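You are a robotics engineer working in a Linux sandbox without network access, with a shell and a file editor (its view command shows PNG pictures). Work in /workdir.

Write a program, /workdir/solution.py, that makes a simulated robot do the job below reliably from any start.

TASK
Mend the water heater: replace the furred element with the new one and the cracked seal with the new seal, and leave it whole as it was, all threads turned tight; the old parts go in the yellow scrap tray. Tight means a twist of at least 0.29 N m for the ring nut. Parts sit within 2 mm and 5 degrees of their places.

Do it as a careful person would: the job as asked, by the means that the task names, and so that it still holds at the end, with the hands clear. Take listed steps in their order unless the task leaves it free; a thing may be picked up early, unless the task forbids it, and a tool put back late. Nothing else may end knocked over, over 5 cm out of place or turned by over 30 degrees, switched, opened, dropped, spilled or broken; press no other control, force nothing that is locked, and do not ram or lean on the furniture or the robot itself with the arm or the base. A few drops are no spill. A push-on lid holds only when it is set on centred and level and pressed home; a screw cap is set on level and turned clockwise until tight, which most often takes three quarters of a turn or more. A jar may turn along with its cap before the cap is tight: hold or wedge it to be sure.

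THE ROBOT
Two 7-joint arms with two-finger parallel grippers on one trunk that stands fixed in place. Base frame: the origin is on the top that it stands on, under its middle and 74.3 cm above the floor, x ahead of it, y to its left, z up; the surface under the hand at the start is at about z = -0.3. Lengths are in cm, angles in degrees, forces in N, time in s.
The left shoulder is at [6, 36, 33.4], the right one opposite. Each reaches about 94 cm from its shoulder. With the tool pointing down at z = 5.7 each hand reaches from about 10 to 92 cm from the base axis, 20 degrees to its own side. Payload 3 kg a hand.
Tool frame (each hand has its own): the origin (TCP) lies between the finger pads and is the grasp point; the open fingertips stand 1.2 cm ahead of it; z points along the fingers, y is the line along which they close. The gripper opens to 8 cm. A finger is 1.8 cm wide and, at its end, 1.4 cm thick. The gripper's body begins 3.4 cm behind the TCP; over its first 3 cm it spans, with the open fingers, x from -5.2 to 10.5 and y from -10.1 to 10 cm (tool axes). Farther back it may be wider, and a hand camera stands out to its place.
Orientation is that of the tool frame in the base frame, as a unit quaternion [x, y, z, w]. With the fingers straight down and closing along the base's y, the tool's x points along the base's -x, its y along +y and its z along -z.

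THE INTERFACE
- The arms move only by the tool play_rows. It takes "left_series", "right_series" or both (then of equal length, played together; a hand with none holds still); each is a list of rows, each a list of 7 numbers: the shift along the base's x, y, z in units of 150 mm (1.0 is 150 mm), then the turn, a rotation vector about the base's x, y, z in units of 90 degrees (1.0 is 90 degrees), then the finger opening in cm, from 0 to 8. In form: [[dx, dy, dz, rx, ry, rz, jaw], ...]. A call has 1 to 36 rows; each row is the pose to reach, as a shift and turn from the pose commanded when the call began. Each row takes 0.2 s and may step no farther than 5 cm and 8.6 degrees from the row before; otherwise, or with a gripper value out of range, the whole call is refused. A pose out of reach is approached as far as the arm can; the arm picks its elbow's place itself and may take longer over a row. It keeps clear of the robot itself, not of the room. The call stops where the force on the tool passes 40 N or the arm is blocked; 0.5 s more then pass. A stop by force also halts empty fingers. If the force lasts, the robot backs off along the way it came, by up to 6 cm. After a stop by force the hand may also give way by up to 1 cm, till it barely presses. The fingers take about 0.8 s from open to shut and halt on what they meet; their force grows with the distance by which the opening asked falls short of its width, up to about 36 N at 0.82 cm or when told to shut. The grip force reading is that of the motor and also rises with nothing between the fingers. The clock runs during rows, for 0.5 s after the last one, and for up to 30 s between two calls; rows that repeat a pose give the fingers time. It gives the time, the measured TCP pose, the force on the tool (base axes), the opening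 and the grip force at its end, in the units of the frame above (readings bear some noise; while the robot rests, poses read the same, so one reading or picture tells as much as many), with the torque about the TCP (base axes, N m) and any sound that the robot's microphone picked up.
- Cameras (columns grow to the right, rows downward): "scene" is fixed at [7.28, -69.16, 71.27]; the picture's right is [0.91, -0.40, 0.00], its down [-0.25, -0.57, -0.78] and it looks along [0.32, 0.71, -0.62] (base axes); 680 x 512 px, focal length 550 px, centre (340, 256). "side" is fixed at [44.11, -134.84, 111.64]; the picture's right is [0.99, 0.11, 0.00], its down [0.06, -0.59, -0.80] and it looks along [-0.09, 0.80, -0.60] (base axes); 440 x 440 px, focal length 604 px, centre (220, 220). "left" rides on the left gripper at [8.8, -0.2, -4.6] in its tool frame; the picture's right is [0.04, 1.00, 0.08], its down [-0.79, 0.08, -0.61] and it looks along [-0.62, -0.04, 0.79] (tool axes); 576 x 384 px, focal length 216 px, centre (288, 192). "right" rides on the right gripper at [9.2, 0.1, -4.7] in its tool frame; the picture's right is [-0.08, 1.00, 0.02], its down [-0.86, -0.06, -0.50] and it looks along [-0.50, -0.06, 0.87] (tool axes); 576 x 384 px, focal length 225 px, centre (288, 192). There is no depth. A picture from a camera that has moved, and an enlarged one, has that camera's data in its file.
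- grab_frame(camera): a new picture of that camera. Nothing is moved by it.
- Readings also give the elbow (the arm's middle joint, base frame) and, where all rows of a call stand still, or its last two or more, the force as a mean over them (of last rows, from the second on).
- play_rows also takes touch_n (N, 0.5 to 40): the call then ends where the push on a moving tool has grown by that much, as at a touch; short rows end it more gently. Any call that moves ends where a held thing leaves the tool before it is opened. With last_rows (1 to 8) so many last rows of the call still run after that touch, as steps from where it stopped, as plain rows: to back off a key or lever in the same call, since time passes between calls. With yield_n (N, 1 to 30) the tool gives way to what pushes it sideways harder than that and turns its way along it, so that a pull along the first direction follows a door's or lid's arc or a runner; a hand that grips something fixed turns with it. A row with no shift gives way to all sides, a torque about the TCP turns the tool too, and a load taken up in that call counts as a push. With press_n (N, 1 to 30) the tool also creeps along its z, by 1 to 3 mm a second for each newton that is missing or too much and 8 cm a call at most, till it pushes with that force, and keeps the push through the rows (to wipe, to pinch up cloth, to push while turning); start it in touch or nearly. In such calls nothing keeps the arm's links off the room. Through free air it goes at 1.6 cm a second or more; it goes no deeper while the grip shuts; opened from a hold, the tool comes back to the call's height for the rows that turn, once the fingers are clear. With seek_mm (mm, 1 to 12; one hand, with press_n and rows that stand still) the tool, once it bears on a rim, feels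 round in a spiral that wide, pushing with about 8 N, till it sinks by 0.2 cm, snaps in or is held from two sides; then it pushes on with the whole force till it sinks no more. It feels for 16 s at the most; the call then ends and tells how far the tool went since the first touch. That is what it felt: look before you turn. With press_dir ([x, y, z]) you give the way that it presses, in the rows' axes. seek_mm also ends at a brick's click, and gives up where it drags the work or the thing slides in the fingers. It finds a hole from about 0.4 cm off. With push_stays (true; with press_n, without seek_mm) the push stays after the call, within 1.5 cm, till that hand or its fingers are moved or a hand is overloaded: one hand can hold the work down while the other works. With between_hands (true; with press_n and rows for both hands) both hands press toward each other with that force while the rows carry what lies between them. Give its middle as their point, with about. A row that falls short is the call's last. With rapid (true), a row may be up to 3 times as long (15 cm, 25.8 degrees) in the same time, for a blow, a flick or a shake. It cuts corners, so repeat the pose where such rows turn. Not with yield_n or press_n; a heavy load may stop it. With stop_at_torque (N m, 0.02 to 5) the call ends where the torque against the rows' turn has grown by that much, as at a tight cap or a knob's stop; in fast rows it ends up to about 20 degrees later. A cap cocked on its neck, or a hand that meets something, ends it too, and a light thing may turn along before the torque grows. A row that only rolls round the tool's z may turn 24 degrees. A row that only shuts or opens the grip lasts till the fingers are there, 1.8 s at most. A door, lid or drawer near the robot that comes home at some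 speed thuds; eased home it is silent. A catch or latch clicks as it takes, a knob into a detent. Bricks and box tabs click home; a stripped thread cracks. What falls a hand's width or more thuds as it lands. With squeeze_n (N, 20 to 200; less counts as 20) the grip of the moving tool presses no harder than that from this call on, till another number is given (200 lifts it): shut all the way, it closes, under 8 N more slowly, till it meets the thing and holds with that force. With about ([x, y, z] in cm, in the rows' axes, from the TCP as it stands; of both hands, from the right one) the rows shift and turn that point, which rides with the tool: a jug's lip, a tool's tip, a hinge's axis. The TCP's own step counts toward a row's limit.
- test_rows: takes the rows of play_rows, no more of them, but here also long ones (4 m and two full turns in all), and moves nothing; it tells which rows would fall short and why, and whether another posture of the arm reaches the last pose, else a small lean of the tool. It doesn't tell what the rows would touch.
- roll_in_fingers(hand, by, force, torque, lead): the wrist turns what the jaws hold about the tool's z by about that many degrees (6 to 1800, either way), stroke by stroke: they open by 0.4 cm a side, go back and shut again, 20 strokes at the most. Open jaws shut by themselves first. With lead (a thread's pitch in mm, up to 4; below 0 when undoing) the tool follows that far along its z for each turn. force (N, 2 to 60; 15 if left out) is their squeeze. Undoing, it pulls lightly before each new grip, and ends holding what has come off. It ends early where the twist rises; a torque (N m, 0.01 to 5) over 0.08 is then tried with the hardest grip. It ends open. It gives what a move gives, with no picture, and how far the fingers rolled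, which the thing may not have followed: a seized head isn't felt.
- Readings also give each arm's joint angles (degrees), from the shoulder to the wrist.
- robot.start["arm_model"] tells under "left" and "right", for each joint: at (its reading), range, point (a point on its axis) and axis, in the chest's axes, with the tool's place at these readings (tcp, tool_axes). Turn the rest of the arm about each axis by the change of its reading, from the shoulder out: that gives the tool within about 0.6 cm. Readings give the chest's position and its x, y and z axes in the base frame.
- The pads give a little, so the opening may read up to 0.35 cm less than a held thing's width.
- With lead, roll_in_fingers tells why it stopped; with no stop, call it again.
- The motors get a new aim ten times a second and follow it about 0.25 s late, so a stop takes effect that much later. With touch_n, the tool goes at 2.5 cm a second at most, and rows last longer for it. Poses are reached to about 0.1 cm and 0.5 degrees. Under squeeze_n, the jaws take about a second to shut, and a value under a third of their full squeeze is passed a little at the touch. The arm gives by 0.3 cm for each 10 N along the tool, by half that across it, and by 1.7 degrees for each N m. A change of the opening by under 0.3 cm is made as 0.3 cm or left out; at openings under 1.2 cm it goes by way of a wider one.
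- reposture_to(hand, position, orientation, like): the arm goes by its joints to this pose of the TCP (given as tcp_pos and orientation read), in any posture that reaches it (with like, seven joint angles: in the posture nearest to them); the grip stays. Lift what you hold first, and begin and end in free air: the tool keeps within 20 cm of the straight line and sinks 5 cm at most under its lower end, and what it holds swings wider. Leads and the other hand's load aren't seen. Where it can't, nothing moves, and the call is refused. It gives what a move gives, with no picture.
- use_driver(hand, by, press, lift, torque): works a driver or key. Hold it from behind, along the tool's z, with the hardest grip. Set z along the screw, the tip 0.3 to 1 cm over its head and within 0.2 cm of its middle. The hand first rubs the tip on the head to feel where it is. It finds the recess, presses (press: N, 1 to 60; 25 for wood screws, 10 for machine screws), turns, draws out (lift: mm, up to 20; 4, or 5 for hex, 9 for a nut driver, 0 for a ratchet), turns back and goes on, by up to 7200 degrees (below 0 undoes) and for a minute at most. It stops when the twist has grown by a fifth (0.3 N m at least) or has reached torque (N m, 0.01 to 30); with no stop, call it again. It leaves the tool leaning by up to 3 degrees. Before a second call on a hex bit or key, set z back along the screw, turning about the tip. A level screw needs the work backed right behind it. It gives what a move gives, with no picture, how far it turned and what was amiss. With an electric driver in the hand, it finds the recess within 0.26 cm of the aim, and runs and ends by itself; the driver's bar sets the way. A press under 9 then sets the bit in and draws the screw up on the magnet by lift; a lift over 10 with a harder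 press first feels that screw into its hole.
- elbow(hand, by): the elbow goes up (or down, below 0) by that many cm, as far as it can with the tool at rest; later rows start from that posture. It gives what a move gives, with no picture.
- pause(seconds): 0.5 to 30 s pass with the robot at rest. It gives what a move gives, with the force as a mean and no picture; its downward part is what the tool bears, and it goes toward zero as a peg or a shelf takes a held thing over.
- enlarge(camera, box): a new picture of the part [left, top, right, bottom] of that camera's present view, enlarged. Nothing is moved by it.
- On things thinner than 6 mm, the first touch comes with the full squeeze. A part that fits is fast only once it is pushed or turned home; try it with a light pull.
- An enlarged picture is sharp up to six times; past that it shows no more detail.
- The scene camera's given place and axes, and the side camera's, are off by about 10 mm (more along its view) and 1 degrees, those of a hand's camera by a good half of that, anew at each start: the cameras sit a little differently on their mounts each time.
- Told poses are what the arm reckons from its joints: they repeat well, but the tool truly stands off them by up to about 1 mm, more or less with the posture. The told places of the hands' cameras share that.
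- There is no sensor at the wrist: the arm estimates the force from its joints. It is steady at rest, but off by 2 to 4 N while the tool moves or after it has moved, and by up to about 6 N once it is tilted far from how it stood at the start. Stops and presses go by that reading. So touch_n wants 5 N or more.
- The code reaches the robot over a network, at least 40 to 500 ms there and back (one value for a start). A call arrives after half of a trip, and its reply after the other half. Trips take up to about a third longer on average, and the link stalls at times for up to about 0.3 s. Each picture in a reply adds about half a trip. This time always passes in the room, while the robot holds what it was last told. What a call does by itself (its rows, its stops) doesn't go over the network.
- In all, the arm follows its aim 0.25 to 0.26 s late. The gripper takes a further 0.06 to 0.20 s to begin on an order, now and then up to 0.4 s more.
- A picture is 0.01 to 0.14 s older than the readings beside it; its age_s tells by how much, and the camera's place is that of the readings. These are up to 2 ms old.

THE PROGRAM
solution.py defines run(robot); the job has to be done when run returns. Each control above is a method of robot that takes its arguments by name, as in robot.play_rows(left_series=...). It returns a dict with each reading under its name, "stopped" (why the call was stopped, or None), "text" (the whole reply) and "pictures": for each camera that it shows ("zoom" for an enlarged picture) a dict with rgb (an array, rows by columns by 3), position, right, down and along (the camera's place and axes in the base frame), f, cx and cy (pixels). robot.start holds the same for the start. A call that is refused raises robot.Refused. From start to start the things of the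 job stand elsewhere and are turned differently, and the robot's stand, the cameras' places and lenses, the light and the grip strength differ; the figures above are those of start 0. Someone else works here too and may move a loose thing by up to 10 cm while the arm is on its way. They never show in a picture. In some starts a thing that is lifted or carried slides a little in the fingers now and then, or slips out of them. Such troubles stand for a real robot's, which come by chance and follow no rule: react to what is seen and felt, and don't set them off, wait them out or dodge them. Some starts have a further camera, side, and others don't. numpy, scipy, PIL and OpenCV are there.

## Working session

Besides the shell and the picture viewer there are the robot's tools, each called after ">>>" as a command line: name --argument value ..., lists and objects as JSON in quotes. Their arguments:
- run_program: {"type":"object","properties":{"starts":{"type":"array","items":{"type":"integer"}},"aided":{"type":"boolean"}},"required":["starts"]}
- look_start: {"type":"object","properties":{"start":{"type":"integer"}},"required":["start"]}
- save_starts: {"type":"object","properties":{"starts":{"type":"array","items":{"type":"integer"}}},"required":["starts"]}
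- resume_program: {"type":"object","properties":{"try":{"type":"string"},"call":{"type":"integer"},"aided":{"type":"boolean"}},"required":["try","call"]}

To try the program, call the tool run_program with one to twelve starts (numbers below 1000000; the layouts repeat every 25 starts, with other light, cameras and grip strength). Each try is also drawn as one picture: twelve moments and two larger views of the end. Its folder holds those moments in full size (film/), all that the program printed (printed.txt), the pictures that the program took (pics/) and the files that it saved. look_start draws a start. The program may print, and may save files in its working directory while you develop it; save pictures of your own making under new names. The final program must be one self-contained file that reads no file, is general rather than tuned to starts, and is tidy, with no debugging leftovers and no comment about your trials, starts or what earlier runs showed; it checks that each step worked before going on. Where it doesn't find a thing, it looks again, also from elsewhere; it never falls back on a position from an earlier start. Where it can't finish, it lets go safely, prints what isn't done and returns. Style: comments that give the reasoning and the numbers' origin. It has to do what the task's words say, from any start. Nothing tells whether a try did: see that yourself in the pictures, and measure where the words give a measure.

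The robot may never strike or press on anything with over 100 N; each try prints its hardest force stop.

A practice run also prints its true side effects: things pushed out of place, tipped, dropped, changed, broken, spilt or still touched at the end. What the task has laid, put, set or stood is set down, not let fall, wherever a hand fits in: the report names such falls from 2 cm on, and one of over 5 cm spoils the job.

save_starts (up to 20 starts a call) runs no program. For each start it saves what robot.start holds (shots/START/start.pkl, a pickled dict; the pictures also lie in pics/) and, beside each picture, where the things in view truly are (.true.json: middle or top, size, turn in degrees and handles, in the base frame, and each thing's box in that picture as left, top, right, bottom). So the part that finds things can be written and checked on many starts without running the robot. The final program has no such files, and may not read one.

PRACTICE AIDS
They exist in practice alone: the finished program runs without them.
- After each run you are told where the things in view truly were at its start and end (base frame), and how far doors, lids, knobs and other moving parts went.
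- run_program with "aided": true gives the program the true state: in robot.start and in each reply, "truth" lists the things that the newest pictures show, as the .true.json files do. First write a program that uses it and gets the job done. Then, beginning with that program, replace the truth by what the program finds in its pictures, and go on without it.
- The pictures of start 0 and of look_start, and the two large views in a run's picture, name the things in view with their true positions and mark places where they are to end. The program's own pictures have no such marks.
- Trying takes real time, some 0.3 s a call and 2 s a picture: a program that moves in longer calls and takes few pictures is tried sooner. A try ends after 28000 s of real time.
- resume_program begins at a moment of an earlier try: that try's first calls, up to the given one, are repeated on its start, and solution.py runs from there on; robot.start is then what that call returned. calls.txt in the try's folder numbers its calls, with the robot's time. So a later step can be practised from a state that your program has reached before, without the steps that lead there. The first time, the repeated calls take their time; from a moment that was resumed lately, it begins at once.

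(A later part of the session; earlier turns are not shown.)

```bash
cd /workdir; ls dev dev/src; wc -l dev/src/*; cat dev/src/a_geom.py dev/src/b_motion.py
```

```text
dev:
base.py
build.py
cal.pkl
cal.py
collect.py
data.py
dims.py
ed.py
lab.py
lab2.py
mont.py
off.py
src
stub.sh

dev/src:
a_geom.py
b_motion.py
c_vision.py
d_things.py
dev_head.py
dev_tail.py
e_bench.py
f_pilot.py
g_job.py
stub_job.py
stub_known.py
   131 dev/src/a_geom.py
   212 dev/src/b_motion.py
   266 dev/src/c_vision.py
    62 dev/src/d_things.py
    49 dev/src/dev_head.py
     9 dev/src/dev_tail.py
   263 dev/src/e_bench.py
   273 dev/src/f_pilot.py
   351 dev/src/g_job.py
   222 dev/src/stub_job.py
     1 dev/src/stub_known.py
  1839 total
import contextlib
import functools
import heapq
import itertools
from collections import namedtuple

import cv2
import numpy as np
from scipy.spatial.transform import Rotation


class Setback(Exception):
    """A step went wrong in a way that a new look and another attempt may cure."""


class Overload(Setback):
    """The robot stopped a move because the force on the tool passed its limit."""


class GiveUp(Exception):
    """The job cannot be finished."""


# ----------------------------------------------------------------------------
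# Geometry. Lengths are in cm and angles in degrees. A pose is a 4 x 4 matrix;
# a frame is a pose that also enlarges a thing's model to its true size.
# ----------------------------------------------------------------------------

X, Y, Z = np.eye(3)


def shift(offset):
    pose = np.eye(4)
    pose[:3, 3] = offset
    return pose


def turn(vector):
    """The turn about a vector by its length in degrees."""
    pose = np.eye(4)
    pose[:3, :3] = Rotation.from_rotvec(vector, degrees=True).as_matrix()
    return pose


def grown(size):
    """The enlargement by one factor, or by one for each axis."""
    return np.diag(np.r_[np.ones(3) * size, 1])


def turn_between(start, end):
    """The rotation vector, in base axes, that takes one pose's axes to another's."""
    return Rotation.from_matrix(end[:3, :3] @ start[:3, :3].T).as_rotvec(degrees=True)


def carry(pose, points):
    return points @ pose[:3, :3].T + pose[:3, 3]


def place_of(pose):
    return pose[:3, 3].copy()


def length(vectors):
    return np.linalg.norm(vectors, axis=-1)


def unit(vectors):
    return vectors / np.maximum(length(vectors), 1e-9)[..., None]


def heading(vector):
    return np.degrees(np.arctan2(vector[1], vector[0]))


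def lean(pose):
    """The angle between a pose's z axis and the vertical."""
    return np.degrees(np.arctan2(length(pose[:2, 2]), pose[2, 2]))


def wrap(angle, period=360):
    return (angle + period / 2) % period - period / 2


def pointing_down(place, yaw=0.0, tilt=0.0):
    """A tool pose. Tilt is about the closing line and raises the camera's side."""
    return shift(place) @ turn(yaw * Z) @ turn((180 + tilt) * Y)


def box_points(low, high, spacing=1.5):
    """Points all over the faces of a box."""
    ticks = [np.linspace(a, b, int(np.ceil(abs(b - a) / spacing)) + 1) for a, b in zip(low, high)]
    points = np.array(list(itertools.product(*ticks)))
    return points[(np.isclose(points, low) | np.isclose(points, high)).any(axis=1)]


def spokes(count):
    """Unit vectors spread evenly round the z axis."""
    angles = np.arange(count) * 2 * np.pi / count
    return np.c_[np.cos(angles), np.sin(angles), np.zeros(count)]


class Solid:
    """A convex body, given by the outward normals and offsets of its faces."""

    def __init__(self, normals, offsets):
        self.normals, self.offsets = np.array(normals, float), np.array(offsets, float)

    @classmethod
    def box(cls, low, high):
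        return cls(np.r_[-np.eye(3), np.eye(3)], np.r_[-np.array(low), high])

    @classmethod
    def drum(cls, radius, bottom, top):
        return cls(np.r_[spokes(16), [-Z, Z]], [radius] * 16 + [-bottom, top])

    def at(self, frame):
        normals = self.normals @ np.linalg.inv(frame[:3, :3])
        return Solid(unit(normals), (self.offsets + normals @ frame[:3, 3]) / length(normals))

    def distance(self, points):
        """How far points lie outside; near corners it errs on the safe side."""
        return (points @ self.normals.T - self.offsets).max(axis=-1)

    def hides(self, eye, points, skin):
        """Which points the body, grown by skin, hides from an eye."""
        room = self.offsets + skin - self.normals @ eye
        rate = (points - eye) @ self.normals.T
        crossing = room / np.where(np.abs(rate) < 1e-9, 1e-9, rate)
        enters = np.where(rate < 0, crossing, 0).max(axis=1, initial=0)
        leaves = np.where(rate >= 0, crossing, 1).min(axis=1, initial=1)
        return enters < leaves


# ----------------------------------------------------------------------------
# The arms
# ----------------------------------------------------------------------------

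ROW_CM, ROW_DEGREES = 15.0, 90.0  # the units of play_rows
FINGERTIP = 1.2                   # the fingertips stand this far ahead of the TCP
TOUCH_N = 6.0                     # clear of the 2 to 4 N that the force is off in motion


class Arm:
    """One arm: its readings, its kinematics, its bulk and checked moves."""

    def __init__(self, robot, name):
        self.robot, self.name = robot, name
        start = robot.start
        self.read(start)
        self.jaw = min(8.0, self.gap)
        self.parked = self.calibrated = False

        model = start['arm_model'][name]
        chest = shift(start['chest position'])
        chest[:3, :3] = np.transpose(start['chest axes'])
        tool = shift(model['tcp'])
        tool[:3, :3] = np.transpose(model['tool_axes'])
        self.model_tool = chest @ tool
        self.model_joints = np.array(model['at'])
        self.joint_points = carry(chest, np.array(model['point']))
        self.joint_axes = unit(np.array(model['axis']) @ chest[:3, :3].T)
        self.joint_ranges = np.array(model['range'])
        self.shoulder = self.joint_points[0]
        # The tool's yaw, counted from the arm's heading, at the middle of the last joint's range.
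        self.easy_yaw = -self.joint_ranges[6].mean() * self.joint_axes[0, 2]

        self.mount = np.linalg.inv(self.pose) @ camera_pose(start['pictures'][name])
        self.camera_error = np.eye(4)  # the camera's true pose in its told frame, once calibrated
        self.body_points = np.concatenate([box_points(*box) for box in self.body_boxes()])

    def read(self, reply):
        self.pose = shift(reply[self.name + '_tcp_pos'])
        self.pose[:3, :3] = Rotation.from_quat(reply[self.name + '_orientation']).as_matrix()
        self.gap = reply[self.name + '_finger_gap']
        self.force = np.array(reply[self.name + '_force'])
        self.twist = reply[self.name + '_ft_torque'][2]
        self.joints = np.array(reply[self.name + '_joint angles'])

    # -- kinematics ----------------------------------------------------------

    def forward(self, joints):
        """For many postures: the tool poses, and a point on and the axis of each joint."""
        moved = np.tile(np.eye(4), (len(joints), 1, 1))
        points, axes = [], []
        for angles, point, axis in zip((joints - self.model_joints).T, self.joint_points, self.joint_axes):
            points.append(moved[:, :3, :3] @ point + moved[:, :3, 3])
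            axes.append(moved[:, :3, :3] @ axis)
            step = np.tile(np.eye(4), (len(joints), 1, 1))
            step[:, :3, :3] = Rotation.from_rotvec(np.outer(angles, axis), degrees=True).as_matrix()
            step[:, :3, 3] = point - step[:, :3, :3] @ point
            moved = moved @ step
        return moved @ self.model_tool, np.stack(points, 1), np.stack(axes, 1)

    def postures(self, poses):
        """Elbow-up postures for tool poses: joint angles, joint places, degrees left to the limits."""
        poses = np.array(poses)
        joints = np.tile([0.0, 20, 0, 120, 0, 40, 0], (len(poses), 1))  # half stretched, tool down
        sense = self.joint_axes[0, 2]
        for row, pose in zip(joints, poses):
            bearing = heading(place_of(pose) - self.shoulder)
            row[[0, 2, 6]] = sense * np.array([bearing / 2, bearing / 2, bearing - self.yaw_and_swing(pose)[0]])
        free = [0, 1, 3, 4, 5, 6]  # the third joint takes half the swing, which keeps a folded elbow from sticking out
        for _ in range(15):
            tools, points, axes = self.forward(joints)
            spin = Rotation.from_matrix(poses[:, :3, :3] @ tools[:, :3, :3].transpose(0, 2, 1)).as_rotvec()
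            # A radian counts as 30 cm, about a link's length.
            error = np.c_[(poses[:, :3, 3] - tools[:, :3, 3]) / 30, spin]
            rates = np.concatenate([np.cross(axes, tools[:, None, :3, 3] - points) / 30, axes], 2)[:, free]
            step = np.linalg.solve(rates @ rates.transpose(0, 2, 1) + 1e-3 * np.eye(6), rates @ error[..., None])
            joints[:, free] += np.degrees(np.clip(step[..., 0], -0.5, 0.5))
        spare = np.minimum(joints - self.joint_ranges[:, 0], self.joint_ranges[:, 1] - joints)
        return joints, points, np.where(length(error) < 0.01, spare.min(axis=1), -99)

    def middle_yaw(self, place):
        """The yaw of a tool that points down at a place, at the middle of the wrist's range."""
        return heading(place - self.shoulder) + self.easy_yaw

    def yaw_and_swing(self, pose):
        """A tool pose as a yaw, unwrapped into the wrist's range, and a swing off the vertical."""
        quaternion = Rotation.from_matrix((pose @ turn(-180 * Y))[:3, :3]).as_quat()
        middle = self.middle_yaw(place_of(pose))
        yaw = middle + wrap(2 * np.degrees(np.arctan2(quaternion[2], quaternion[3])) - middle)
        level = pointing_down(place_of(pose), yaw)
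        return yaw, level[:3, :3].T @ turn_between(level, pose)

    # -- bulk ----------------------------------------------------------------

    @staticmethod
    def finger_boxes(opening):
        """Each finger's tip, as the robot's data give it, and its cranked shank."""
        half = opening / 2
        right = [((-0.9, half, -0.7), (0.9, half + 1.4, FINGERTIP)),
                 ((-1.1, half + 0.3, -3.4), (1.1, half + 2.7, -0.3))]
        return right + [((a[0], -b[1], a[2]), (b[0], -a[1], b[2])) for a, b in right]

    @staticmethod
    @functools.cache
    def finger_points(opening):
        return np.concatenate([box_points(*box, spacing=0.8) for box in Arm.finger_boxes(opening)])

    def body_boxes(self):
        """Gripper body, side box, camera, its bracket and the wrist, as seen from the side."""
        lens = place_of(self.mount)
        return [((-2.2, -10.3, -14), (2.2, 10.3, -3.4)),
                ((-5.2, -1.8, -8), (-2.2, 1.8, -4.4)),
                (lens + (-1.9, -1.6, -3.5), lens + (2.0, 1.6, 0.4)),
                ((2.2, -0.6, -9.6), (7.5, 0.6, -6.6)),
                ((-4.2, -4.2, -29), (4.2, 4.2, -11))]

    # -- moves ---------------------------------------------------------------

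    def path(self, start, end, pace):
        """Poses from start to end, at most pace apart. They swing round the shoulder,
        so that the arm never has to fold up more on the way than at either end."""
        def unpack(pose):
            offset = place_of(pose) - self.shoulder
            yaw, swing = self.yaw_and_swing(pose)
            return np.r_[length(offset[:2]), heading(offset), offset[2], yaw, swing]

        first, last = unpack(start), unpack(end)
        if length(place_of(end) - place_of(start)) < 20 and length(turn_between(start, end)) < 20:
            last[3] = first[3] + wrap(last[3] - first[3])  # a small move never goes the long way round
        change = last - first
        travel = length(change[:3] * (1, np.radians(max(first[0], last[0])), 1))
        count = int(max(travel / pace, (abs(change[3]) + length(change[4:])) / 8.0)) + 1  # 8.6 degrees a row
        poses = []
        for share in np.arange(1, count + 1) / count:
            now = first + share * change
            place = self.shoulder + carry(turn(now[1] * Z), np.array([now[0], 0, now[2]]))
            poses.append(pointing_down(place, now[3]) @ turn(now[4:]))
        return poses

    def rows(self, start, poses):
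        return [[*(place_of(pose) - place_of(start)) / ROW_CM, *turn_between(start, pose) / ROW_DEGREES, self.jaw]
                for pose in poses]

    def play(self, rows, **options):
        reply = self.robot.play_rows(**{self.name + '_series': np.array(rows, float).tolist()}, **options)
        self.read(reply); LOG(self, rows, options, reply)  # DEV
        return self.outcome(reply)

    def outcome(self, reply):
        """Returns whether a stop that was asked for ended a move; other stops are setbacks."""
        self.read(reply)
        stop = reply['stopped']
        if stop and 'passed its limit' in stop:
            raise Overload('the hand met too much force')
        if stop and 'asked' not in stop:
            raise Setback(stop.split(';')[0])
        if 'out of reach' in reply['text']:
            raise Setback('a pose was out of reach')
        return bool(stop)

    def follow(self, poses, **options):
        """Goes through poses, in calls short enough to keep each turn under 180 degrees."""
        start = self.pose
        for index in range(0, len(poses), 21):
            part = poses[index:index + 21]
            if self.play(self.rows(start, part + part[-1:]), **options):  # the repeated row lets it settle
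                return True
            start = part[-1]
        return False

    def move(self, pose, pace=3.0, **options):
        return self.follow(self.path(self.pose, pose, pace), **options)

    def rise(self, height, pace=2.0, **options):
        return self.move(shift(height * Z) @ self.pose, pace, **options)

    def straighten(self):
        """Rows let the elbow wander a little further with every loop. This takes it back, in free air."""
        joints = self.postures([self.pose])[0][0]
        if np.abs(joints - self.joints).max() > 12:
            DBG('   straighten', self.name, np.round(self.joints), np.round(joints))  # DEV
            with contextlib.suppress(self.robot.Refused):
                self.outcome(self.robot.reposture_to(
                    hand=self.name, position=place_of(self.pose).tolist(), like=joints.tolist(),
                    orientation=Rotation.from_matrix(self.pose[:3, :3]).as_quat().tolist()))

    def can_follow(self, poses):
        """Asks the robot, which also knows its own body, whether the poses are in reach."""
        stride = len(poses) // 36 + 1
        rows = self.rows(self.pose, poses[::-1][::stride][::-1])
        answer = self.robot.test_rows(**{self.name + '_series': np.array(rows, float).tolist()})
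        if 'fall short' in answer['text']: DBG('   test', self.name, np.round(place_of(poses[-1]), 1), answer['text'][answer['text'].find('('):][:150])  # DEV
        return 'fall short' not in answer['text']

    def set_jaw(self, opening, **options):
        self.jaw = float(np.clip(opening, 0, 8))
        self.play([[0, 0, 0, 0, 0, 0, self.jaw]] * 3, **options)

    def roll(self, angle, pace, lead=0.0, **options):
        """Turns about the vertical through the TCP, rising by lead for each turn anticlockwise."""
        count = int(np.ceil(abs(angle) / pace))
        angles = np.arange(1, count + 1) * angle / count
        return self.play([[0, 0, lead * a / 360 / ROW_CM, 0, 0, a / ROW_DEGREES, self.jaw] for a in angles], **options)


def camera_pose(picture):
    pose = shift(picture['position'])
    axes = np.array([picture['right'], picture['down'], picture['along']]).T
    pose[:3, :3] = Rotation.from_matrix(axes).as_matrix()
    return pose
```

```bash
cd /workdir; cat dev/src/c_vision.py dev/src/d_things.py
```

```text
# ----------------------------------------------------------------------------
# Seeing. Colours change too much from bench to bench to rely on, so things are
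# found and measured by laying the edges of their shapes over the pictures.
# ----------------------------------------------------------------------------

SHARP, ROUGH = 0.02, 0.08  # how far a real edge strays from its model: turned, or faceted or wound
FAINT_SLOPE = 4.0          # grey levels a pixel; grain and the mottling of the bench stay below it


class Lathe:
    """A body of revolution. Each corner of its section is (radius, height, rim, side):
    the tolerances of the rim there and of the side up to the next corner, 0 if unused."""

    CELL = 0.04  # the grain of the section's bitmap, which tells what the body hides

    def __init__(self, corners, offset=(0, 0, 0)):
        self.corners, self.offset = np.array(corners, float), np.array(offset, float)
        cells = np.round(self.corners[:, :2] / self.CELL).astype(np.int32) + (0, 1)
        self.section = np.zeros(cells.max(axis=0)[::-1] + 2, np.uint8)
        cv2.fillPoly(self.section, [cells], 1)

    def raised(self, height):
        return Lathe(self.corners, self.offset + height * Z)

    def edges(self, eye, spacing):
        """Rows of point, tangent and tolerance along the rims and the two skylines."""
        eye = eye - self.offset
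        rows = [np.zeros((0, 7))]
        for (radius, height, rim, side), (radius2, height2, _, _) in zip(self.corners, np.roll(self.corners, -1, 0)):
            if rim:
                out = spokes(max(8, int(2 * np.pi * radius / spacing)))
                rows.append(np.c_[out * radius + height * Z, np.cross(Z, out), np.full(len(out), rim)])
            if side:
                # The line of sight grazes the side where the side's normal is square to it.
                slope = (radius2 - radius) / (height2 - height)
                cosine = (radius + slope * (eye[2] - height)) / max(length(eye[:2]), 1e-6)
                for sign in (-1, 1) if abs(cosine) < 1 else ():
                    out = turn((heading(eye) + sign * np.degrees(np.arccos(cosine))) * Z)[:3, 0]
                    rows.append(straight_edge(out * radius + height * Z, out * radius2 + height2 * Z, spacing, side))
        return np.concatenate(rows) + np.r_[self.offset, 0, 0, 0, 0]

    def hides(self, eye, points):
        steps = np.geomspace(0.25, 14, 32)[:, None, None]
        along = points - self.offset + steps * unit(eye - points)
        rows, columns = self.section.shape
        row = np.clip(np.round(along[..., 2] / self.CELL).astype(int) + 1, 0, rows - 1)
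        # Two cells further out, so that a skyline is not hidden by the side it grazes.
        column = np.clip(np.round(length(along[..., :2]) / self.CELL).astype(int), 0, columns - 1)
        return (self.section[row, column] & self.section[row, np.minimum(column + 2, columns - 1)]).any(axis=0)


def straight_edge(start, end, spacing, tolerance):
    start, end = np.array(start, float), np.array(end, float)
    count = max(1, round(length(end - start) / spacing))
    shares = (np.arange(count)[:, None] + 0.5) / count
    return np.c_[start + shares * (end - start), np.tile(np.r_[unit(end - start), tolerance], (count, 1))]


class Shape:
    """What a thing shows of itself: turned bodies, chains of straight edges, and blocks that hide some."""

    def __init__(self, lathes=(), chains=(), blocks=(), spacing=0.3, tolerance=2 * SHARP):
        self.lathes, self.blocks, self.spacing = lathes, blocks, spacing
        self.lines = [straight_edge(a, b, 2 * spacing, tolerance) for chain in chains for a, b in zip(chain, chain[1:])]

    def outline(self, eye):
        """Points, tangents and tolerances of the edges in sight of an eye, all in the shape's own frame."""
        rows = np.concatenate(self.lines + [lathe.edges(eye, self.spacing) for lathe in self.lathes])
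        for lathe in self.lathes:
            rows = rows[~lathe.hides(eye, rows[:, :3])]
        for block in self.blocks:
            rows = rows[~block.hides(eye, rows[:, :3], -0.1)]
        rows = rows[length(np.cross(rows[:, 3:6], unit(eye - rows[:, :3]))) > 0.3]  # not seen end on
        return rows[:, :3], rows[:, 3:6], rows[:, 6]


class View:
    """A picture of a hand's camera, and the solids known to screen parts of it.
    Its pose follows what is learnt about the camera's seat."""

    def __init__(self, arm, picture, screens=()):
        self.arm, self.told, self.screens = arm, camera_pose(picture), screens
        self.focal = picture['f']
        self.centre = np.array([picture['cx'], picture['cy']]) - 0.5  # to array indices
        self.image = cv2.GaussianBlur(np.float32(picture['rgb']), (0, 0), 0.9)
        self.fields = {}
        SNAP(self, picture)  # DEV
        self.free = np.zeros(self.image.shape[:2], np.uint8)
        self.free[3:-3, 3:-3] = 1
        to_camera = np.linalg.inv(arm.mount @ arm.camera_error)
        for box in arm.finger_boxes(arm.gap) + [((-2.2, -10.3, -4.5), (2.2, 10.3, -3.4))]:
            corners = self.pixels(carry(to_camera, box_points(*box, spacing=99)))
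            cv2.fillConvexPoly(self.free, cv2.convexHull(np.int32(corners)), 0)

    @property
    def pose(self):
        return self.told @ self.arm.camera_error

    def pixels(self, points):
        """The picture's column and row for points in the camera's frame."""
        return self.centre + self.focal * points[..., :2] / np.maximum(points[..., 2:], 0.5)

    def at(self, layer, pixels):
        height, width = self.free.shape
        return layer[np.clip(pixels[..., 1] + 0.5, 0, height - 1).astype(np.intp),
                     np.clip(pixels[..., 0] + 0.5, 0, width - 1).astype(np.intp)]

    def edge_field(self, slack):
        """For each pixel a vector that tells how surely an edge runs within slack pixels (its length,
        under 1) and which way (half its angle). Clutter averages out to nothing in it."""
        level = max(0, round(2 * np.log2(max(slack, 0.1))) + 1)
        if level not in self.fields:
            slope = (cv2.Sobel(self.image, cv2.CV_32F, 1, 0) + 1j * cv2.Sobel(self.image, cv2.CV_32F, 0, 1)) / 8
            field = (slope ** 2).sum(axis=2)
            field = field / (np.abs(field) + FAINT_SLOPE ** 2) * self.free
            if level:
                spread = 2 ** (level / 2 - 1)
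                field = cv2.GaussianBlur(field.real, (0, 0), spread) + 1j * cv2.GaussianBlur(field.imag, (0, 0), spread)
                field *= np.hypot(1, spread / 1.8)  # an edge is a ridge about 1.8 px wide; keep its height
                field /= np.maximum(1, np.abs(field))
            self.fields[level] = np.float32(np.dstack([field.real, field.imag]))
        return self.fields[level]

    def trace(self, shape, to_camera):
        """A shape's outline: own points, the same in the camera's frame, normals in the picture, tolerances."""
        own, tangents, tolerances = shape.outline(place_of(np.linalg.inv(to_camera)))
        points = carry(to_camera, own)
        along = unit(self.pixels(carry(to_camera, own + 0.05 * tangents)) - self.pixels(points))
        return own, points, along[:, ::-1] * (1, -1), tolerances

    def nearest_edges(self, pixels, normals, reach):
        """Looks along each normal, up to reach pixels: the offset of the likeliest edge and its strength."""
        steps = np.linspace(-1, 1, 33)
        tangents = normals[:, ::-1] * (1, -1)
        profile = 0
        for aside in (-2, 0, 2):
            spots = (pixels + aside * tangents)[:, None] + (reach[:, None] * steps)[..., None] * normals[:, None]
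            profile = profile + cv2.remap(self.image, np.float32(spots), None, cv2.INTER_CUBIC,
                                          borderMode=cv2.BORDER_REPLICATE) / 3
        slope = length(profile[:, 4:] - profile[:, :-4]) / (reach[:, None] / 4)
        left, middle, right = slope[:, :-2], slope[:, 1:-1], slope[:, 2:]
        strength = middle ** 2 / (middle ** 2 + FAINT_SLOPE ** 2) * ((middle > left) & (middle >= right))
        best = np.arange(len(pixels)), np.argmax(strength * middle ** 0.3 * np.exp(-1.5 * steps[3:-3] ** 2), axis=1)
        crest = (right - left)[best] / np.maximum(2 * (2 * middle - left - right)[best], 1e-6)
        return (steps[3:-3][best[1]] + np.clip(crest, -0.5, 0.5) / 16) * reach, strength[best]


def look(arm, shape=None, frame=None, screens=()):
    """A new picture from a hand's camera, enlarged round a shape if one is given."""
    if shape is None:
        return View(arm, arm.robot.grab_frame(camera=arm.name)['pictures'][arm.name])
    lens = arm.robot.start['pictures'][arm.name]
    whole = np.array(lens['rgb'].shape[1::-1])
    to_camera = np.linalg.inv(arm.pose @ arm.mount @ arm.camera_error) @ frame
    points = carry(to_camera, shape.outline(place_of(np.linalg.inv(to_camera)))[0])
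    points = np.r_[points + (1.2, 1.2, 0), points - (1.2, 1.2, 0)]  # it may not be quite where it is thought to be
    pixels = (lens['cx'], lens['cy']) + lens['f'] * points[:, :2] / np.maximum(points[:, 2:], 1)
    half = whole / 2 * np.clip((np.ptp(pixels, axis=0) / whole).max(), 1 / 5, 0.99)  # sharp up to six times
    middle = np.clip((pixels.min(axis=0) + pixels.max(axis=0)) / 2, half, whole - half)
    box = np.r_[middle - half, middle + half].astype(int).tolist()
    return View(arm, arm.robot.enlarge(camera=arm.name, box=box)['pictures']['zoom'], screens)


def mostly(scores):
    """The mean of the views' scores, leaving out one view in three, which may be blocked."""
    return np.sort(scores, axis=0)[len(scores) // 3:].mean(axis=0)


def match(shape, frame, views, offsets, slack):
    """For each offset of a frame, how well the shape's edges lie on the views', from 0 to 1."""
    scores = []
    for view in views:
        from_base = np.linalg.inv(view.pose)
        _, points, normals, _ = view.trace(shape, from_base @ frame)
        stride = len(points) // 100 + 1
        points, normals = points[::stride], normals[::stride]
        x, y, depth = np.float32(points.T)[:, None] + np.float32(from_base[:3, :3] @ offsets.T)[..., None]
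        spread = np.float32(view.focal) / np.maximum(depth, 0.5)
        pixels = x * spread + np.float32(view.centre[0]), y * spread + np.float32(view.centre[1])
        field = cv2.remap(view.edge_field(slack * float(spread.mean())), *pixels, cv2.INTER_NEAREST)
        doubled = (normals @ (1, 1j)) ** 2
        agreement = field.reshape(len(offsets), -1) @ np.float32(np.c_[doubled.real, doubled.imag]).ravel()
        seen = cv2.remap(view.free, *pixels, cv2.INTER_NEAREST).sum(axis=1)
        scores.append(agreement / np.maximum(seen, 0.6 * len(points)))
    return mostly(scores)


def sweep(shape, frames, views, reach, step, taken=()):
    """Slides each frame over a level square, except into solids that are taken.
    Returns each one at its best place, the best first, without near repeats."""
    ticks = np.arange(-round(reach / step), round(reach / step) + 1) * step
    square = np.array([(x, y, 0) for x in ticks for y in ticks])
    found = []
    for frame in frames:
        offsets = square
        for solid in taken:
            if solid.distance(place_of(frame)) < 1.5 * reach:
                offsets = offsets[solid.distance(place_of(frame) + offsets + 0.8 * Z) > 0]
        if len(offsets):
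            scores = match(shape, frame, views, offsets, step)
            found.append((scores.max(), shift(offsets[scores.argmax()]) @ frame))
    best = []
    for _, frame in sorted(found, key=lambda entry: -entry[0])[:100]:
        if all(length((frame - other)[:3, 3]) > 2 or length((frame - other)[:3, 1]) > 0.5 for other in best):
            best.append(frame)
    return best


class Sight:
    """The points of a shape's outline in one view, each paired with the likeliest edge within reach of it."""

    def __init__(self, view, shape, to_camera, reach):
        own, points, normals, tolerances = view.trace(shape, to_camera)
        pixels, grain = view.pixels(points), np.maximum(points[:, 2], 1) / view.focal
        tolerances = np.hypot(tolerances, 0.5 * grain)
        offsets, strengths = view.nearest_edges(pixels, normals, np.maximum((reach + tolerances) / grain, 3))
        seen = view.at(view.free, pixels) > 0
        for screen in view.screens:
            seen &= ~screen.hides(place_of(view.pose), carry(view.pose, points), -0.1)
        self.view, self.count = view, len(own)
        self.own, self.edges = own[seen], (pixels + offsets[:, None] * normals)[seen]
        self.normals = (normals * grain[:, None])[seen]
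        self.strengths, self.tolerances = strengths[seen], tolerances[seen]

    def misses(self, to_camera):
        return ((self.view.pixels(carry(to_camera, self.own)) - self.edges) * self.normals).sum(axis=1)

    def share(self, to_camera):
        """A glimpse proves little, so the share is never taken of less than half the outline."""
        found = (np.abs(self.misses(to_camera)) < 2 * self.tolerances) & (self.strengths > 0.35)
        return found.sum() / max(len(found), self.count / 2)


def fit(shape, views, to_cameras, spreads, reaches):
    """Adjusts numbers, each expected within its spread of zero, till the outline lies on the edges.

    to_cameras(numbers) gives the shape's pose in each view's camera frame. Edges are sought anew within
    each of the reaches. Returns the numbers and, for each view, the share of the outline that found its edge.
    """
    steps = np.diag(spreads)[np.nonzero(spreads)]
    amounts = np.zeros(len(steps))
    for reach in reaches:
        sights = [Sight(view, shape, to_camera, reach) for view, to_camera in zip(views, to_cameras(amounts @ steps))]

        def misses(trial):
            return np.concatenate([sight.misses(pose) for sight, pose in zip(sights, to_cameras(trial @ steps))])

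        miss = misses(amounts)
        rates = np.array([misses(amounts + 0.01 * one) - miss for one in np.eye(len(steps))]).T / 0.01
        strengths = np.concatenate([sight.strengths for sight in sights])
        scale = np.hypot(np.concatenate([sight.tolerances for sight in sights]), reach / 4)
        change = np.zeros(len(steps))
        for _ in range(4):
            # Stray edges fade out; neighbouring points err alike, so about eight count as one.
            weights = strengths / scale ** 2 / (1 + ((miss + rates @ change) / scale) ** 2) / 8
            change = np.linalg.solve(rates.T * weights @ rates + np.eye(len(steps)), -rates.T * weights @ miss - amounts)
        amounts = amounts + change
    numbers = amounts @ steps
    return numbers, np.array([sight.share(pose) for sight, pose in zip(sights, to_cameras(numbers))])


def nudged(pose, numbers, pivot=0.0):
    """The pose shifted by numbers[:3], and turned by numbers[3:6] in its own axes about a point on its z axis."""
    return shift(numbers[:3]) @ pose @ shift(pivot * Z) @ turn(numbers[3:6]) @ shift(-pivot * Z)


# ----------------------------------------------------------------------------
# The shapes of the things, triangulated from close pictures. They give
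# proportions only: sizes and places are measured when the job is done. Each
# part's frame is at the middle of its foot, with z along its axis.
# ----------------------------------------------------------------------------

NUT_BODY = Lathe([(2.5, 0, SHARP, 0), (2.91, 0, ROUGH, ROUGH), (2.91, 3.05, 0, 0), (2.82, 3.13, 2 * SHARP, 0),
                  (1.5, 3.13, SHARP, 0), (1.5, 2.64, 0, 0), (2.5, 2.64, 0, 0)])
SEAL_BODY = Lathe([(1.96, 0.13, SHARP, 0), (2.08, 0, 0, 0), (2.38, 0, SHARP, SHARP), (2.38, 0.9, SHARP, 0),
                   (2.08, 0.9, SHARP, 0), (1.96, 0.77, 0, 0)])
COIL = Lathe([(0, 0.27, 0, 0), (1.53, 0.27, ROUGH, ROUGH), (1.56, 7.91, 0, 0), (0, 7.91, 0, 0)])
FLANGE = Lathe([(0, 7.91, 0, 0), (2.3, 7.91, SHARP, SHARP), (2.28, 8.43, SHARP, 0), (0, 8.43, 0, 0)])
HEAD = Lathe([(0, 8.44, 0, 0), (1.37, 8.44, SHARP, SHARP), (1.37, 11.16, SHARP, 0), (1.17, 11.37, SHARP, 0),
              (0, 11.37, 0, 0)])
PINS = [Lathe([(0, 11.37, 0, 0), (0.19, 11.37, SHARP, SHARP), (0.18, 11.88, SHARP, 0), (0, 11.88, 0, 0)], side * Y)
        for side in (-0.62, 0.62)]
TANK = Lathe([(1.77, 0.65, 0, 0), (2.38, 0.65, 0, 2 * SHARP), (2.38, 9.8, 0, 0), (1.77, 9.8, 0, 0)])
NECK = Lathe([(1.77, 9.8, 0, 0), (2.45, 9.8, 2 * SHARP, SHARP), (2.44, 11.22, 2 * SHARP, 0), (2.34, 11.32, 0, 0),
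              (1.94, 11.32, 0, 0), (1.77, 11.63, SHARP, 0)])

# How high above the bench each part's foot sits in the whole heater.
SEAL_SEAT, ELEMENT_SEAT, NUT_SEAT = 11.32, 4.31, 10.22
CASING = [((6.9, -7.59, 0), (7.26, 7.59, 13.1)), ((4.12, -7.59, 0), (7.26, -7.3, 13.1)),
          ((4.12, 7.3, 0), (7.26, 7.59, 13.1))]


def heater_shape(*lathes):
    plate_top = [(x, y, 0.65) for x, y in ((7, -8.58), (-4.46, -8.58), (-4.46, 8.58), (7, 8.58))]
    casing_top = [(x, y, 13.1) for x, y in ((4.12, -7.59), (7.26, -7.59), (7.26, 7.59), (4.12, 7.59))]
    return Shape([TANK, *lathes], [plate_top, casing_top], [Solid.box(*box) for box in CASING])


WHOLE_HEATER = heater_shape(NUT_BODY.raised(NUT_SEAT), HEAD.raised(ELEMENT_SEAT))
HEATER_SOLIDS = [Solid.box((-4.46, -8.58, 0), (8.0, 8.58, 0.65)),   # plate
                 Solid.box((4.12, -7.59, 0), (7.26, 7.59, 13.1)),   # casing
                 Solid.box((-0.8, -6.8, 0), (5.0, 6.8, 9.0)),       # pipes
                 Solid.drum(2.5, 0, SEAL_SEAT), Solid.drum(1.9, 0, 11.63)]

STAND = Shape([Lathe([(0, 0, 0, 0), (4.02, 0, 0, 0), (4.02, 0.62, 2 * SHARP, 0), (0, 0.62, 0, 0)]),
               Lathe([(1.8, 8.3, 0, 0), (2.6, 8.3, 0, 0), (2.6, 8.92, 2 * SHARP, 0), (1.8, 8.92, 2 * SHARP, 0)])],
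              spacing=0.6)
STAND_SOLIDS = [Solid.drum(4.1, 0, 0.7), Solid.drum(2.8, 0, 9.0)]

TRAY_HALF, TRAY_RIM, TRAY_FLOOR = np.array([9.5, 8.5]), 3.0, 0.4
TRAY = Shape(chains=[[(*TRAY_HALF * corner, TRAY_RIM) for corner in ((1, 1), (-1, 1), (-1, -1), (1, -1), (1, 1))]],
             spacing=0.5, tolerance=2 * ROUGH)
TRAY_SOLIDS = [Solid.box((*-TRAY_HALF, 0), (*TRAY_HALF, TRAY_FLOOR))] + [
    Solid.box(low, (*TRAY_HALF, TRAY_RIM)).at(turn(yaw * Z))
    for low in ((8.6, -8.5, 0), (-9.5, 7.6, 0)) for yaw in (0, 180)]

# The leaflet leans back on an easel; its frame is at the middle of its lower edge.
LEAFLET = Shape(chains=[[(0, -21.3, 0.3), (0, 21.3, 0.3), (15.3, 21.3, 27), (15.3, -21.3, 27), (0, -21.3, 0.3)]],
                spacing=1.2, tolerance=3 * ROUGH)
LEAFLET_SOLIDS = [Solid([unit(np.array([-27, 0, 15.3])), X, Y, -Y, Z], [0.8, 19.6, 21.8, 21.8, 27.5])]

WALL_FOOT = Shape(chains=[[(0, -25, 0), (0, 25, 0)]], spacing=1.0)
SIDE_WALL = Solid([-Y], [-50])  # the bench fills a corner, so a wall may rise just beside the left arm's foot
ROBOT_SOLIDS = [Solid.drum(6, -2, 10), Solid.drum(4, -2, 100)] + [
    solid.at(shift((6, side, 0))) for side in (-36, 36)
    for solid in (Solid.drum(8, -2, 25), Solid.box((-12, -10.5, -2), (10.5, 10.5, 1)))]
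```

```bash
cd /workdir; cat dev/src/e_bench.py
```

```text
# ----------------------------------------------------------------------------
# What is known about the bench
# ----------------------------------------------------------------------------

# Shares of a thing's outline that lie on edges. In plain sight about nine tenths do;
# laid over other things, about half can be made to.
LIKELY, SEEN, SURE, PLAIN = 0.55, 0.65, 0.8, 0.9

Sighting = namedtuple('Sighting', 'pose size shares')


class Thing:
    """Something that stands flat on the bench: its looks, its bulk and where it was last seen."""

    SPREADS = (1, 1, 0, 0, 0, 5)  # how far a first guess at its pose may be off

    def __init__(self, name, shape, solids, step, yaws=(0,), stretches=()):
        self.name, self.shape, self.solids = name, shape, solids
        self.step, self.yaws = step, yaws                # how finely the bench is searched for it
        self.stretches = np.reshape(stretches, (-1, 3))  # the ways in which its size is unknown
        self.pose, self.size, self.middle, self.found = None, np.ones(3), 0.0, False

    @property
    def frame(self):
        return self.pose @ grown(self.size)

    def rests(self):
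        """The ways it may lie on a level surface, in groups, the likeliest first."""
        return [[turn(yaw * Z) for yaw in self.yaws]]

    def measure(self, pose, views, reach):
        """Refines a guess at its pose that is right within reach."""
        def guess(numbers):
            return nudged(pose, numbers, self.middle), self.size * (1 + numbers[6:] @ self.stretches)

        def to_cameras(numbers):
            better, size = guess(numbers)
            return np.linalg.inv([view.pose for view in views]) @ better @ grown(size)

        spreads = self.SPREADS + (0.05,) * len(self.stretches)
        numbers, shares = fit(self.shape, views, to_cameras, spreads, np.geomspace(reach, 0.1, 8))
        return Sighting(*guess(numbers), shares)

    def accept(self, sighting):
        self.pose, self.size, self.found = sighting.pose, sighting.size, True
        CHECK(self, sighting)  # DEV

    def doubt(self, pose, solids):
        """What is taken off the share of a sighting in a pose."""
        return 0.0

    def shows_in(self, view):
        """Whether a view shows it where it was last seen."""
        to_camera = np.linalg.inv(view.pose) @ self.frame
        return Sight(view, self.shape, to_camera, 0.2).share(to_camera) > SEEN


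class Part(Thing):
    """A round part of the heater. Each kind states:

    LATHES   its shape
    SEAT     the height of its foot in the heater
    SLEEVE   how far it slides into or over the heater on the way there
    WIDTH    what the fingers read when they hold it; OPENING, how far they open for it
    RESTS    the leans at which it may come to lie; STAGES, those at which it may be set down
    grips()  the TCP's height over its foot and distance from its axis, the best first
    """

    SPREADS = (0.5, 0.5, 0.5, 4, 4, 0)

    def __init__(self, name, size):
        drums = [(lathe.corners[:, 0].max(), lathe.corners[:, 1].min(), lathe.corners[:, 1].max())
                 for lathe in self.LATHES]
        super().__init__(name, Shape(self.LATHES), [Solid.drum(*drum) for drum in drums], step=0.4)
        self.scale, self.size = size, np.full(3, size)
        self.hull = size * np.concatenate([spokes(12) * drum[0] + z * Z for drum in drums for z in drum[1:]] + [[0 * Z]])
        self.middle = self.hull[:, 2].max() / 2
        self.missed_at = []  # the places where a close look has not shown it

    def resting(self, tip):
        """Its pose when it leans by tip and touches a level surface, with its middle over the origin."""
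        pose = turn(tip * Y) @ shift(-self.middle * Z)
        return shift(-carry(pose, self.hull)[:, 2].min() * Z) @ pose

    def rests(self):
        return [[turn(yaw * Z) @ self.resting(tip) for yaw in range(0, 360, 12 if tip % 180 else 360)]
                for tip in self.RESTS]

    def doubt(self, pose, solids):
        """A sighting that reaches deep into something else has probably borrowed that thing's edges."""
        depth = -min((solid.distance(carry(pose, self.hull)).min() for solid in solids), default=0)
        return 0.15 * max(0, depth - 0.5) + 0.1 * sum(length(place - place_of(pose)) < 2 for place in self.missed_at)

    def locate(self, views, guesses):
        """Measures it close to the first guess, or else to another. Returns whether the last view shows it."""
        def best_of(poses, reach, *known):
            return max([*known, *(self.measure(pose, views, reach) for pose in poses)], key=lambda each: each.shares[-1])

        best = best_of(guesses[:1], 0.3)
        if best.shares[-1] < SURE:
            frames = [shift(height * Z) @ pose @ grown(self.size) for pose in guesses for height in (-1, -0.5, 0, 0.5)]
            frames = sweep(self.shape, frames, views[-1:], 1.5, 0.2)[:3]
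            best = best_of([guesses[0]] + [frame @ grown(1 / self.size) for frame in frames], 0.6, best)
        for _ in range(2):  # rims run side by side, 0.3 cm apart, and a fit may have settled on the wrong one
            if best.shares[-1] < PLAIN:
                best = best_of([shift(0.3 * spoke) @ best.pose for spoke in spokes(6)], 0.3, best)
        if best.shares[-1] > SEEN:
            self.accept(best)
        else: DBG('  not located', self.name, best.shares, place_of(best.pose))  # DEV
        return best.shares[-1] > SEEN

    def grasps(self):
        """Rows of cost, a label shared by grasps that differ only by a turn about its axis, and tool pose."""
        level = heading(self.pose[2]) if 20 < lean(self.pose) < 160 else 0  # this yaw closes the fingers level
        rows = []
        for (rank, (height, aside)), tilt in itertools.product(enumerate(self.grips()), range(-180, 180, 10)):
            grip = pointing_down(height * Z, level, tilt) @ shift(aside * Y)
            for yaw in range(0, 360, 15):
                tool = self.pose @ turn(yaw * Z) @ grip
                slant = 180 - lean(tool)
                if slant < 58 and abs(tool[2, 1]) < (0.35 if level == 0 else 0.1):
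                    rows.append((slant / 4 + rank, (rank, tilt), tool))
        return rows

    def fills(self, gap):
        """Whether the fingers' gap fits it: the pads give by up to 0.35 cm, and its width varies round it."""
        return abs(gap - self.WIDTH * self.scale) < min(0.4, self.WIDTH / 2)


class Nut(Part):
    LATHES, SEAT, SLEEVE, WIDTH, OPENING = [NUT_BODY], NUT_SEAT, 6.0, 5.75, 8.0
    # It falls onto its foot from a lean of 20 degrees, and onto its side from 100.
    RESTS, STAGES = (0, 180, 90, 20, 160), (0, 10, 20, 90, 100)

    def grips(self):
        # On the heater the element's pins stand SLEEVE over the nut's foot, and the gripper's
        # body, 3.4 cm behind the TCP, has to stay 0.45 cm above them.
        return [(self.SLEEVE * self.scale - 2.95, 0), (1.7, 0), (0.5, 0)]


class Element(Part):
    LATHES, SEAT, SLEEVE, WIDTH, OPENING = [COIL, FLANGE, HEAD], ELEMENT_SEAT, 7.9, 2.72, 5.5
    # Lying, it rests on its flange and its tip, 85 degrees from upright, unless one end is propped up.
    RESTS, STAGES = (0, 85, 70, 100), (0, 85)

    def grips(self):
        return [(10.3 * self.scale, 0)]  # the head, with the fingertips 0.7 cm above the flange

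    def find_pins(self, views):
        """Turns its pose about its axis till the y axis runs through the two pins."""
        pins = Shape(PINS, spacing=0.1)
        frames = [self.frame @ turn(yaw * Z) for yaw in range(-90, 90, 6)]
        frame = max(frames, key=lambda each: match(pins, each, views, np.zeros((1, 3)), 0.06)[0])
        from_base = np.linalg.inv([view.pose for view in views])
        numbers, shares = fit(pins, views, lambda trial: from_base @ nudged(frame, trial),
                              (0.03, 0.03, 0.03, 0, 0, 5), (0.12, 0.08, 0.05, 0.05))
        self.pose = frame @ turn(numbers[3:]) @ grown(1 / self.size)
        CHECK(self, Sighting(self.pose, self.size, shares), 'pins')  # DEV


class Seal(Part):
    LATHES, SEAT, SLEEVE, WIDTH, OPENING = [SEAL_BODY], SEAL_SEAT, 0.3, 0.43, 1.8
    RESTS, STAGES = (0, 25, 45), (0,)

    def grips(self):
        # By its wall, so that it stays round, with the fingertips 0.3 or 0.5 cm above its foot:
        # the heater's spigot stands 0.3 cm high inside it.
        return [(FINGERTIP + over, side * 2.17 * self.scale) for over in (0.3, 0.5) for side in (1, -1)]


class Bench:
    """The things on the bench, and the room that they leave."""

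    def __init__(self):
        self.heater = Thing('heater', WHOLE_HEATER, HEATER_SOLIDS, 1.0, range(-60, 61, 10))  # open side to the robot
        self.leaflet = Thing('leaflet', LEAFLET, LEAFLET_SOLIDS, 1.0, range(-40, 41, 5), [(1, 1, 1)])
        self.wall = Thing('wall', WALL_FOOT, [Solid([-X], [0])], 1.0, range(-20, 21, 2))
        self.tray = Thing('scrap tray', TRAY, TRAY_SOLIDS, 1.0, range(0, 180, 8), [X, Y])
        self.stand = Thing('element stand', STAND, STAND_SOLIDS, 0.5, stretches=[(1, 1, 1)])
        self.level = 0.0  # the robot stands on the bench, so this is right within a centimetre
        self.parts, self.stack = [], []  # all five parts; those in the heater, in the order they go in

    def stock(self):
        """Adds the parts. They are made for this heater, so they share its size."""
        size = self.heater.size[0]
        self.nut = Nut('ring nut', size)
        self.old_seal, self.new_seal = Seal('cracked seal', size), Seal('new seal', size)
        self.old_element, self.new_element = Element('furred element', size), Element('new element', size)
        self.stack = [self.old_seal, self.old_element, self.nut]
        self.parts = [self.new_element, self.new_seal] + self.stack[::-1]  # the order in which they are looked for
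        for part in self.stack:
            part.pose, part.found = self.seat(part), True

    def seat(self, part):
        return self.heater.pose @ shift(part.SEAT * part.scale * Z)

    def loose_things(self):
        return [self.leaflet, self.tray, self.stand] + [part for part in self.parts if part not in self.stack]

    def heater_shape(self):
        if not self.parts or self.nut in self.stack:
            return WHOLE_HEATER
        return heater_shape(NECK, *[lathe.raised(part.SEAT) for part in self.stack for lathe in part.LATHES])

    def solids(self, without=None):
        """All that stands on the bench, the robot's camera mast and the feet of its arms included."""
        things = [self.heater, self.leaflet, self.wall, self.tray, self.stand] + self.parts
        return ROBOT_SOLIDS + [solid.at(thing.frame) for thing in things if thing.found and thing is not without
                               for solid in thing.solids]

    def close_up(self, arm, part, pose):
        """An enlarged picture of a part in a pose, screened by what stands near the line of sight."""
        sight = np.linspace(place_of(arm.pose @ arm.mount), carry(pose, part.middle * Z), 20)
        screens = [solid for solid in self.solids(without=part) if solid.distance(sight).min() < part.middle + 3]
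        return look(arm, part.shape, pose @ grown(part.size), screens)

    def haunts(self, thing):
        """Where to look for a thing, the likeliest places first: poses, and how far round them."""
        rests = thing.rests()
        floor = self.level + 0.3 * isinstance(thing, Part)  # a part may lie in the tray or on the heater's plate
        if thing is self.wall:  # it is beyond the hands' starting places
            yield [shift((80, y, floor)) @ rest for y in (-25, 25) for rest in rests[0]], 20
            return
        if isinstance(thing, Part) and not any(type(part) is type(thing) for part in self.stack):
            yield [shift(height * Z) @ self.seat(thing) for height in np.arange(0.3, thing.SLEEVE + 0.5, 0.5)], 1.5
        if thing.pose is not None:
            for group in rests:
                yield [shift((*thing.pose[:2, 3], floor)) @ rest for rest in group], 15
        for group in rests[:3]:  # all that the arms reach, in squares of 24 cm
            yield [shift((x, y, floor)) @ rest for x in (14, 38, 62) for y in range(-48, 49, 24) for rest in group], 12

    def free_places(self, part, tips, shoulders):
        """Rows of cost and pose for a part on the bare bench: roomy, near the heater, in easy reach."""
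        ticks = np.arange(-27, 28, 3)
        spots = place_of(self.heater.pose) + [(x, y, 0) for x in ticks for y in ticks]
        room = np.min([solid.distance(spots + 0.3 * Z) for solid in self.solids(without=part)], axis=0)
        costs = 2 * np.maximum(0, 10 - room) + 0.1 * length(spots - place_of(self.heater.pose))
        for shoulder in shoulders:  # an arm is at ease from 36 to 68 cm out
            costs += 0.5 * np.maximum(0, abs(length((spots - shoulder)[:, :2]) - 52) - 16)
        best = [index for index in np.argsort(costs) if room[index] > max(part.middle, 3) + 1][:10]
        places = []
        for index, tip, yaw in itertools.product(best, tips, range(0, 360, 20)):
            # A part laid down is to be taken again from its upper end, so that end should face the robot.
            facing = abs(wrap(yaw - 180)) / 10 if tip > 45 else tip
            places.append((costs[index] + facing, shift(spots[index]) @ turn(yaw * Z) @ part.resting(tip)))
        return places

    def in_tray(self, part):
        middle = carry(np.linalg.inv(self.tray.frame) @ part.pose, part.middle * Z)
        return part.found and (np.abs(middle[:2]) < TRAY_HALF - 2).all()

    def tray_places(self, part, tip):
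        """Rows of cost and pose for a part wholly on the tray's floor, which ends 1.5 cm inside its rim."""
        half = TRAY_HALF * self.tray.size[:2] - 1.5
        shares = np.linspace(-1, 1, 5)
        places = []
        for x, y, yaw in itertools.product(shares, shares, range(0, 360, 20)):
            pose = shift((*(half - 2.7) * (x, y), TRAY_FLOOR)) @ turn(yaw * Z) @ part.resting(tip)
            if (np.abs(carry(pose, part.hull)[:, :2]) < half).all():
                places.append((np.hypot(x, y), self.tray.pose @ pose))
        return places
```

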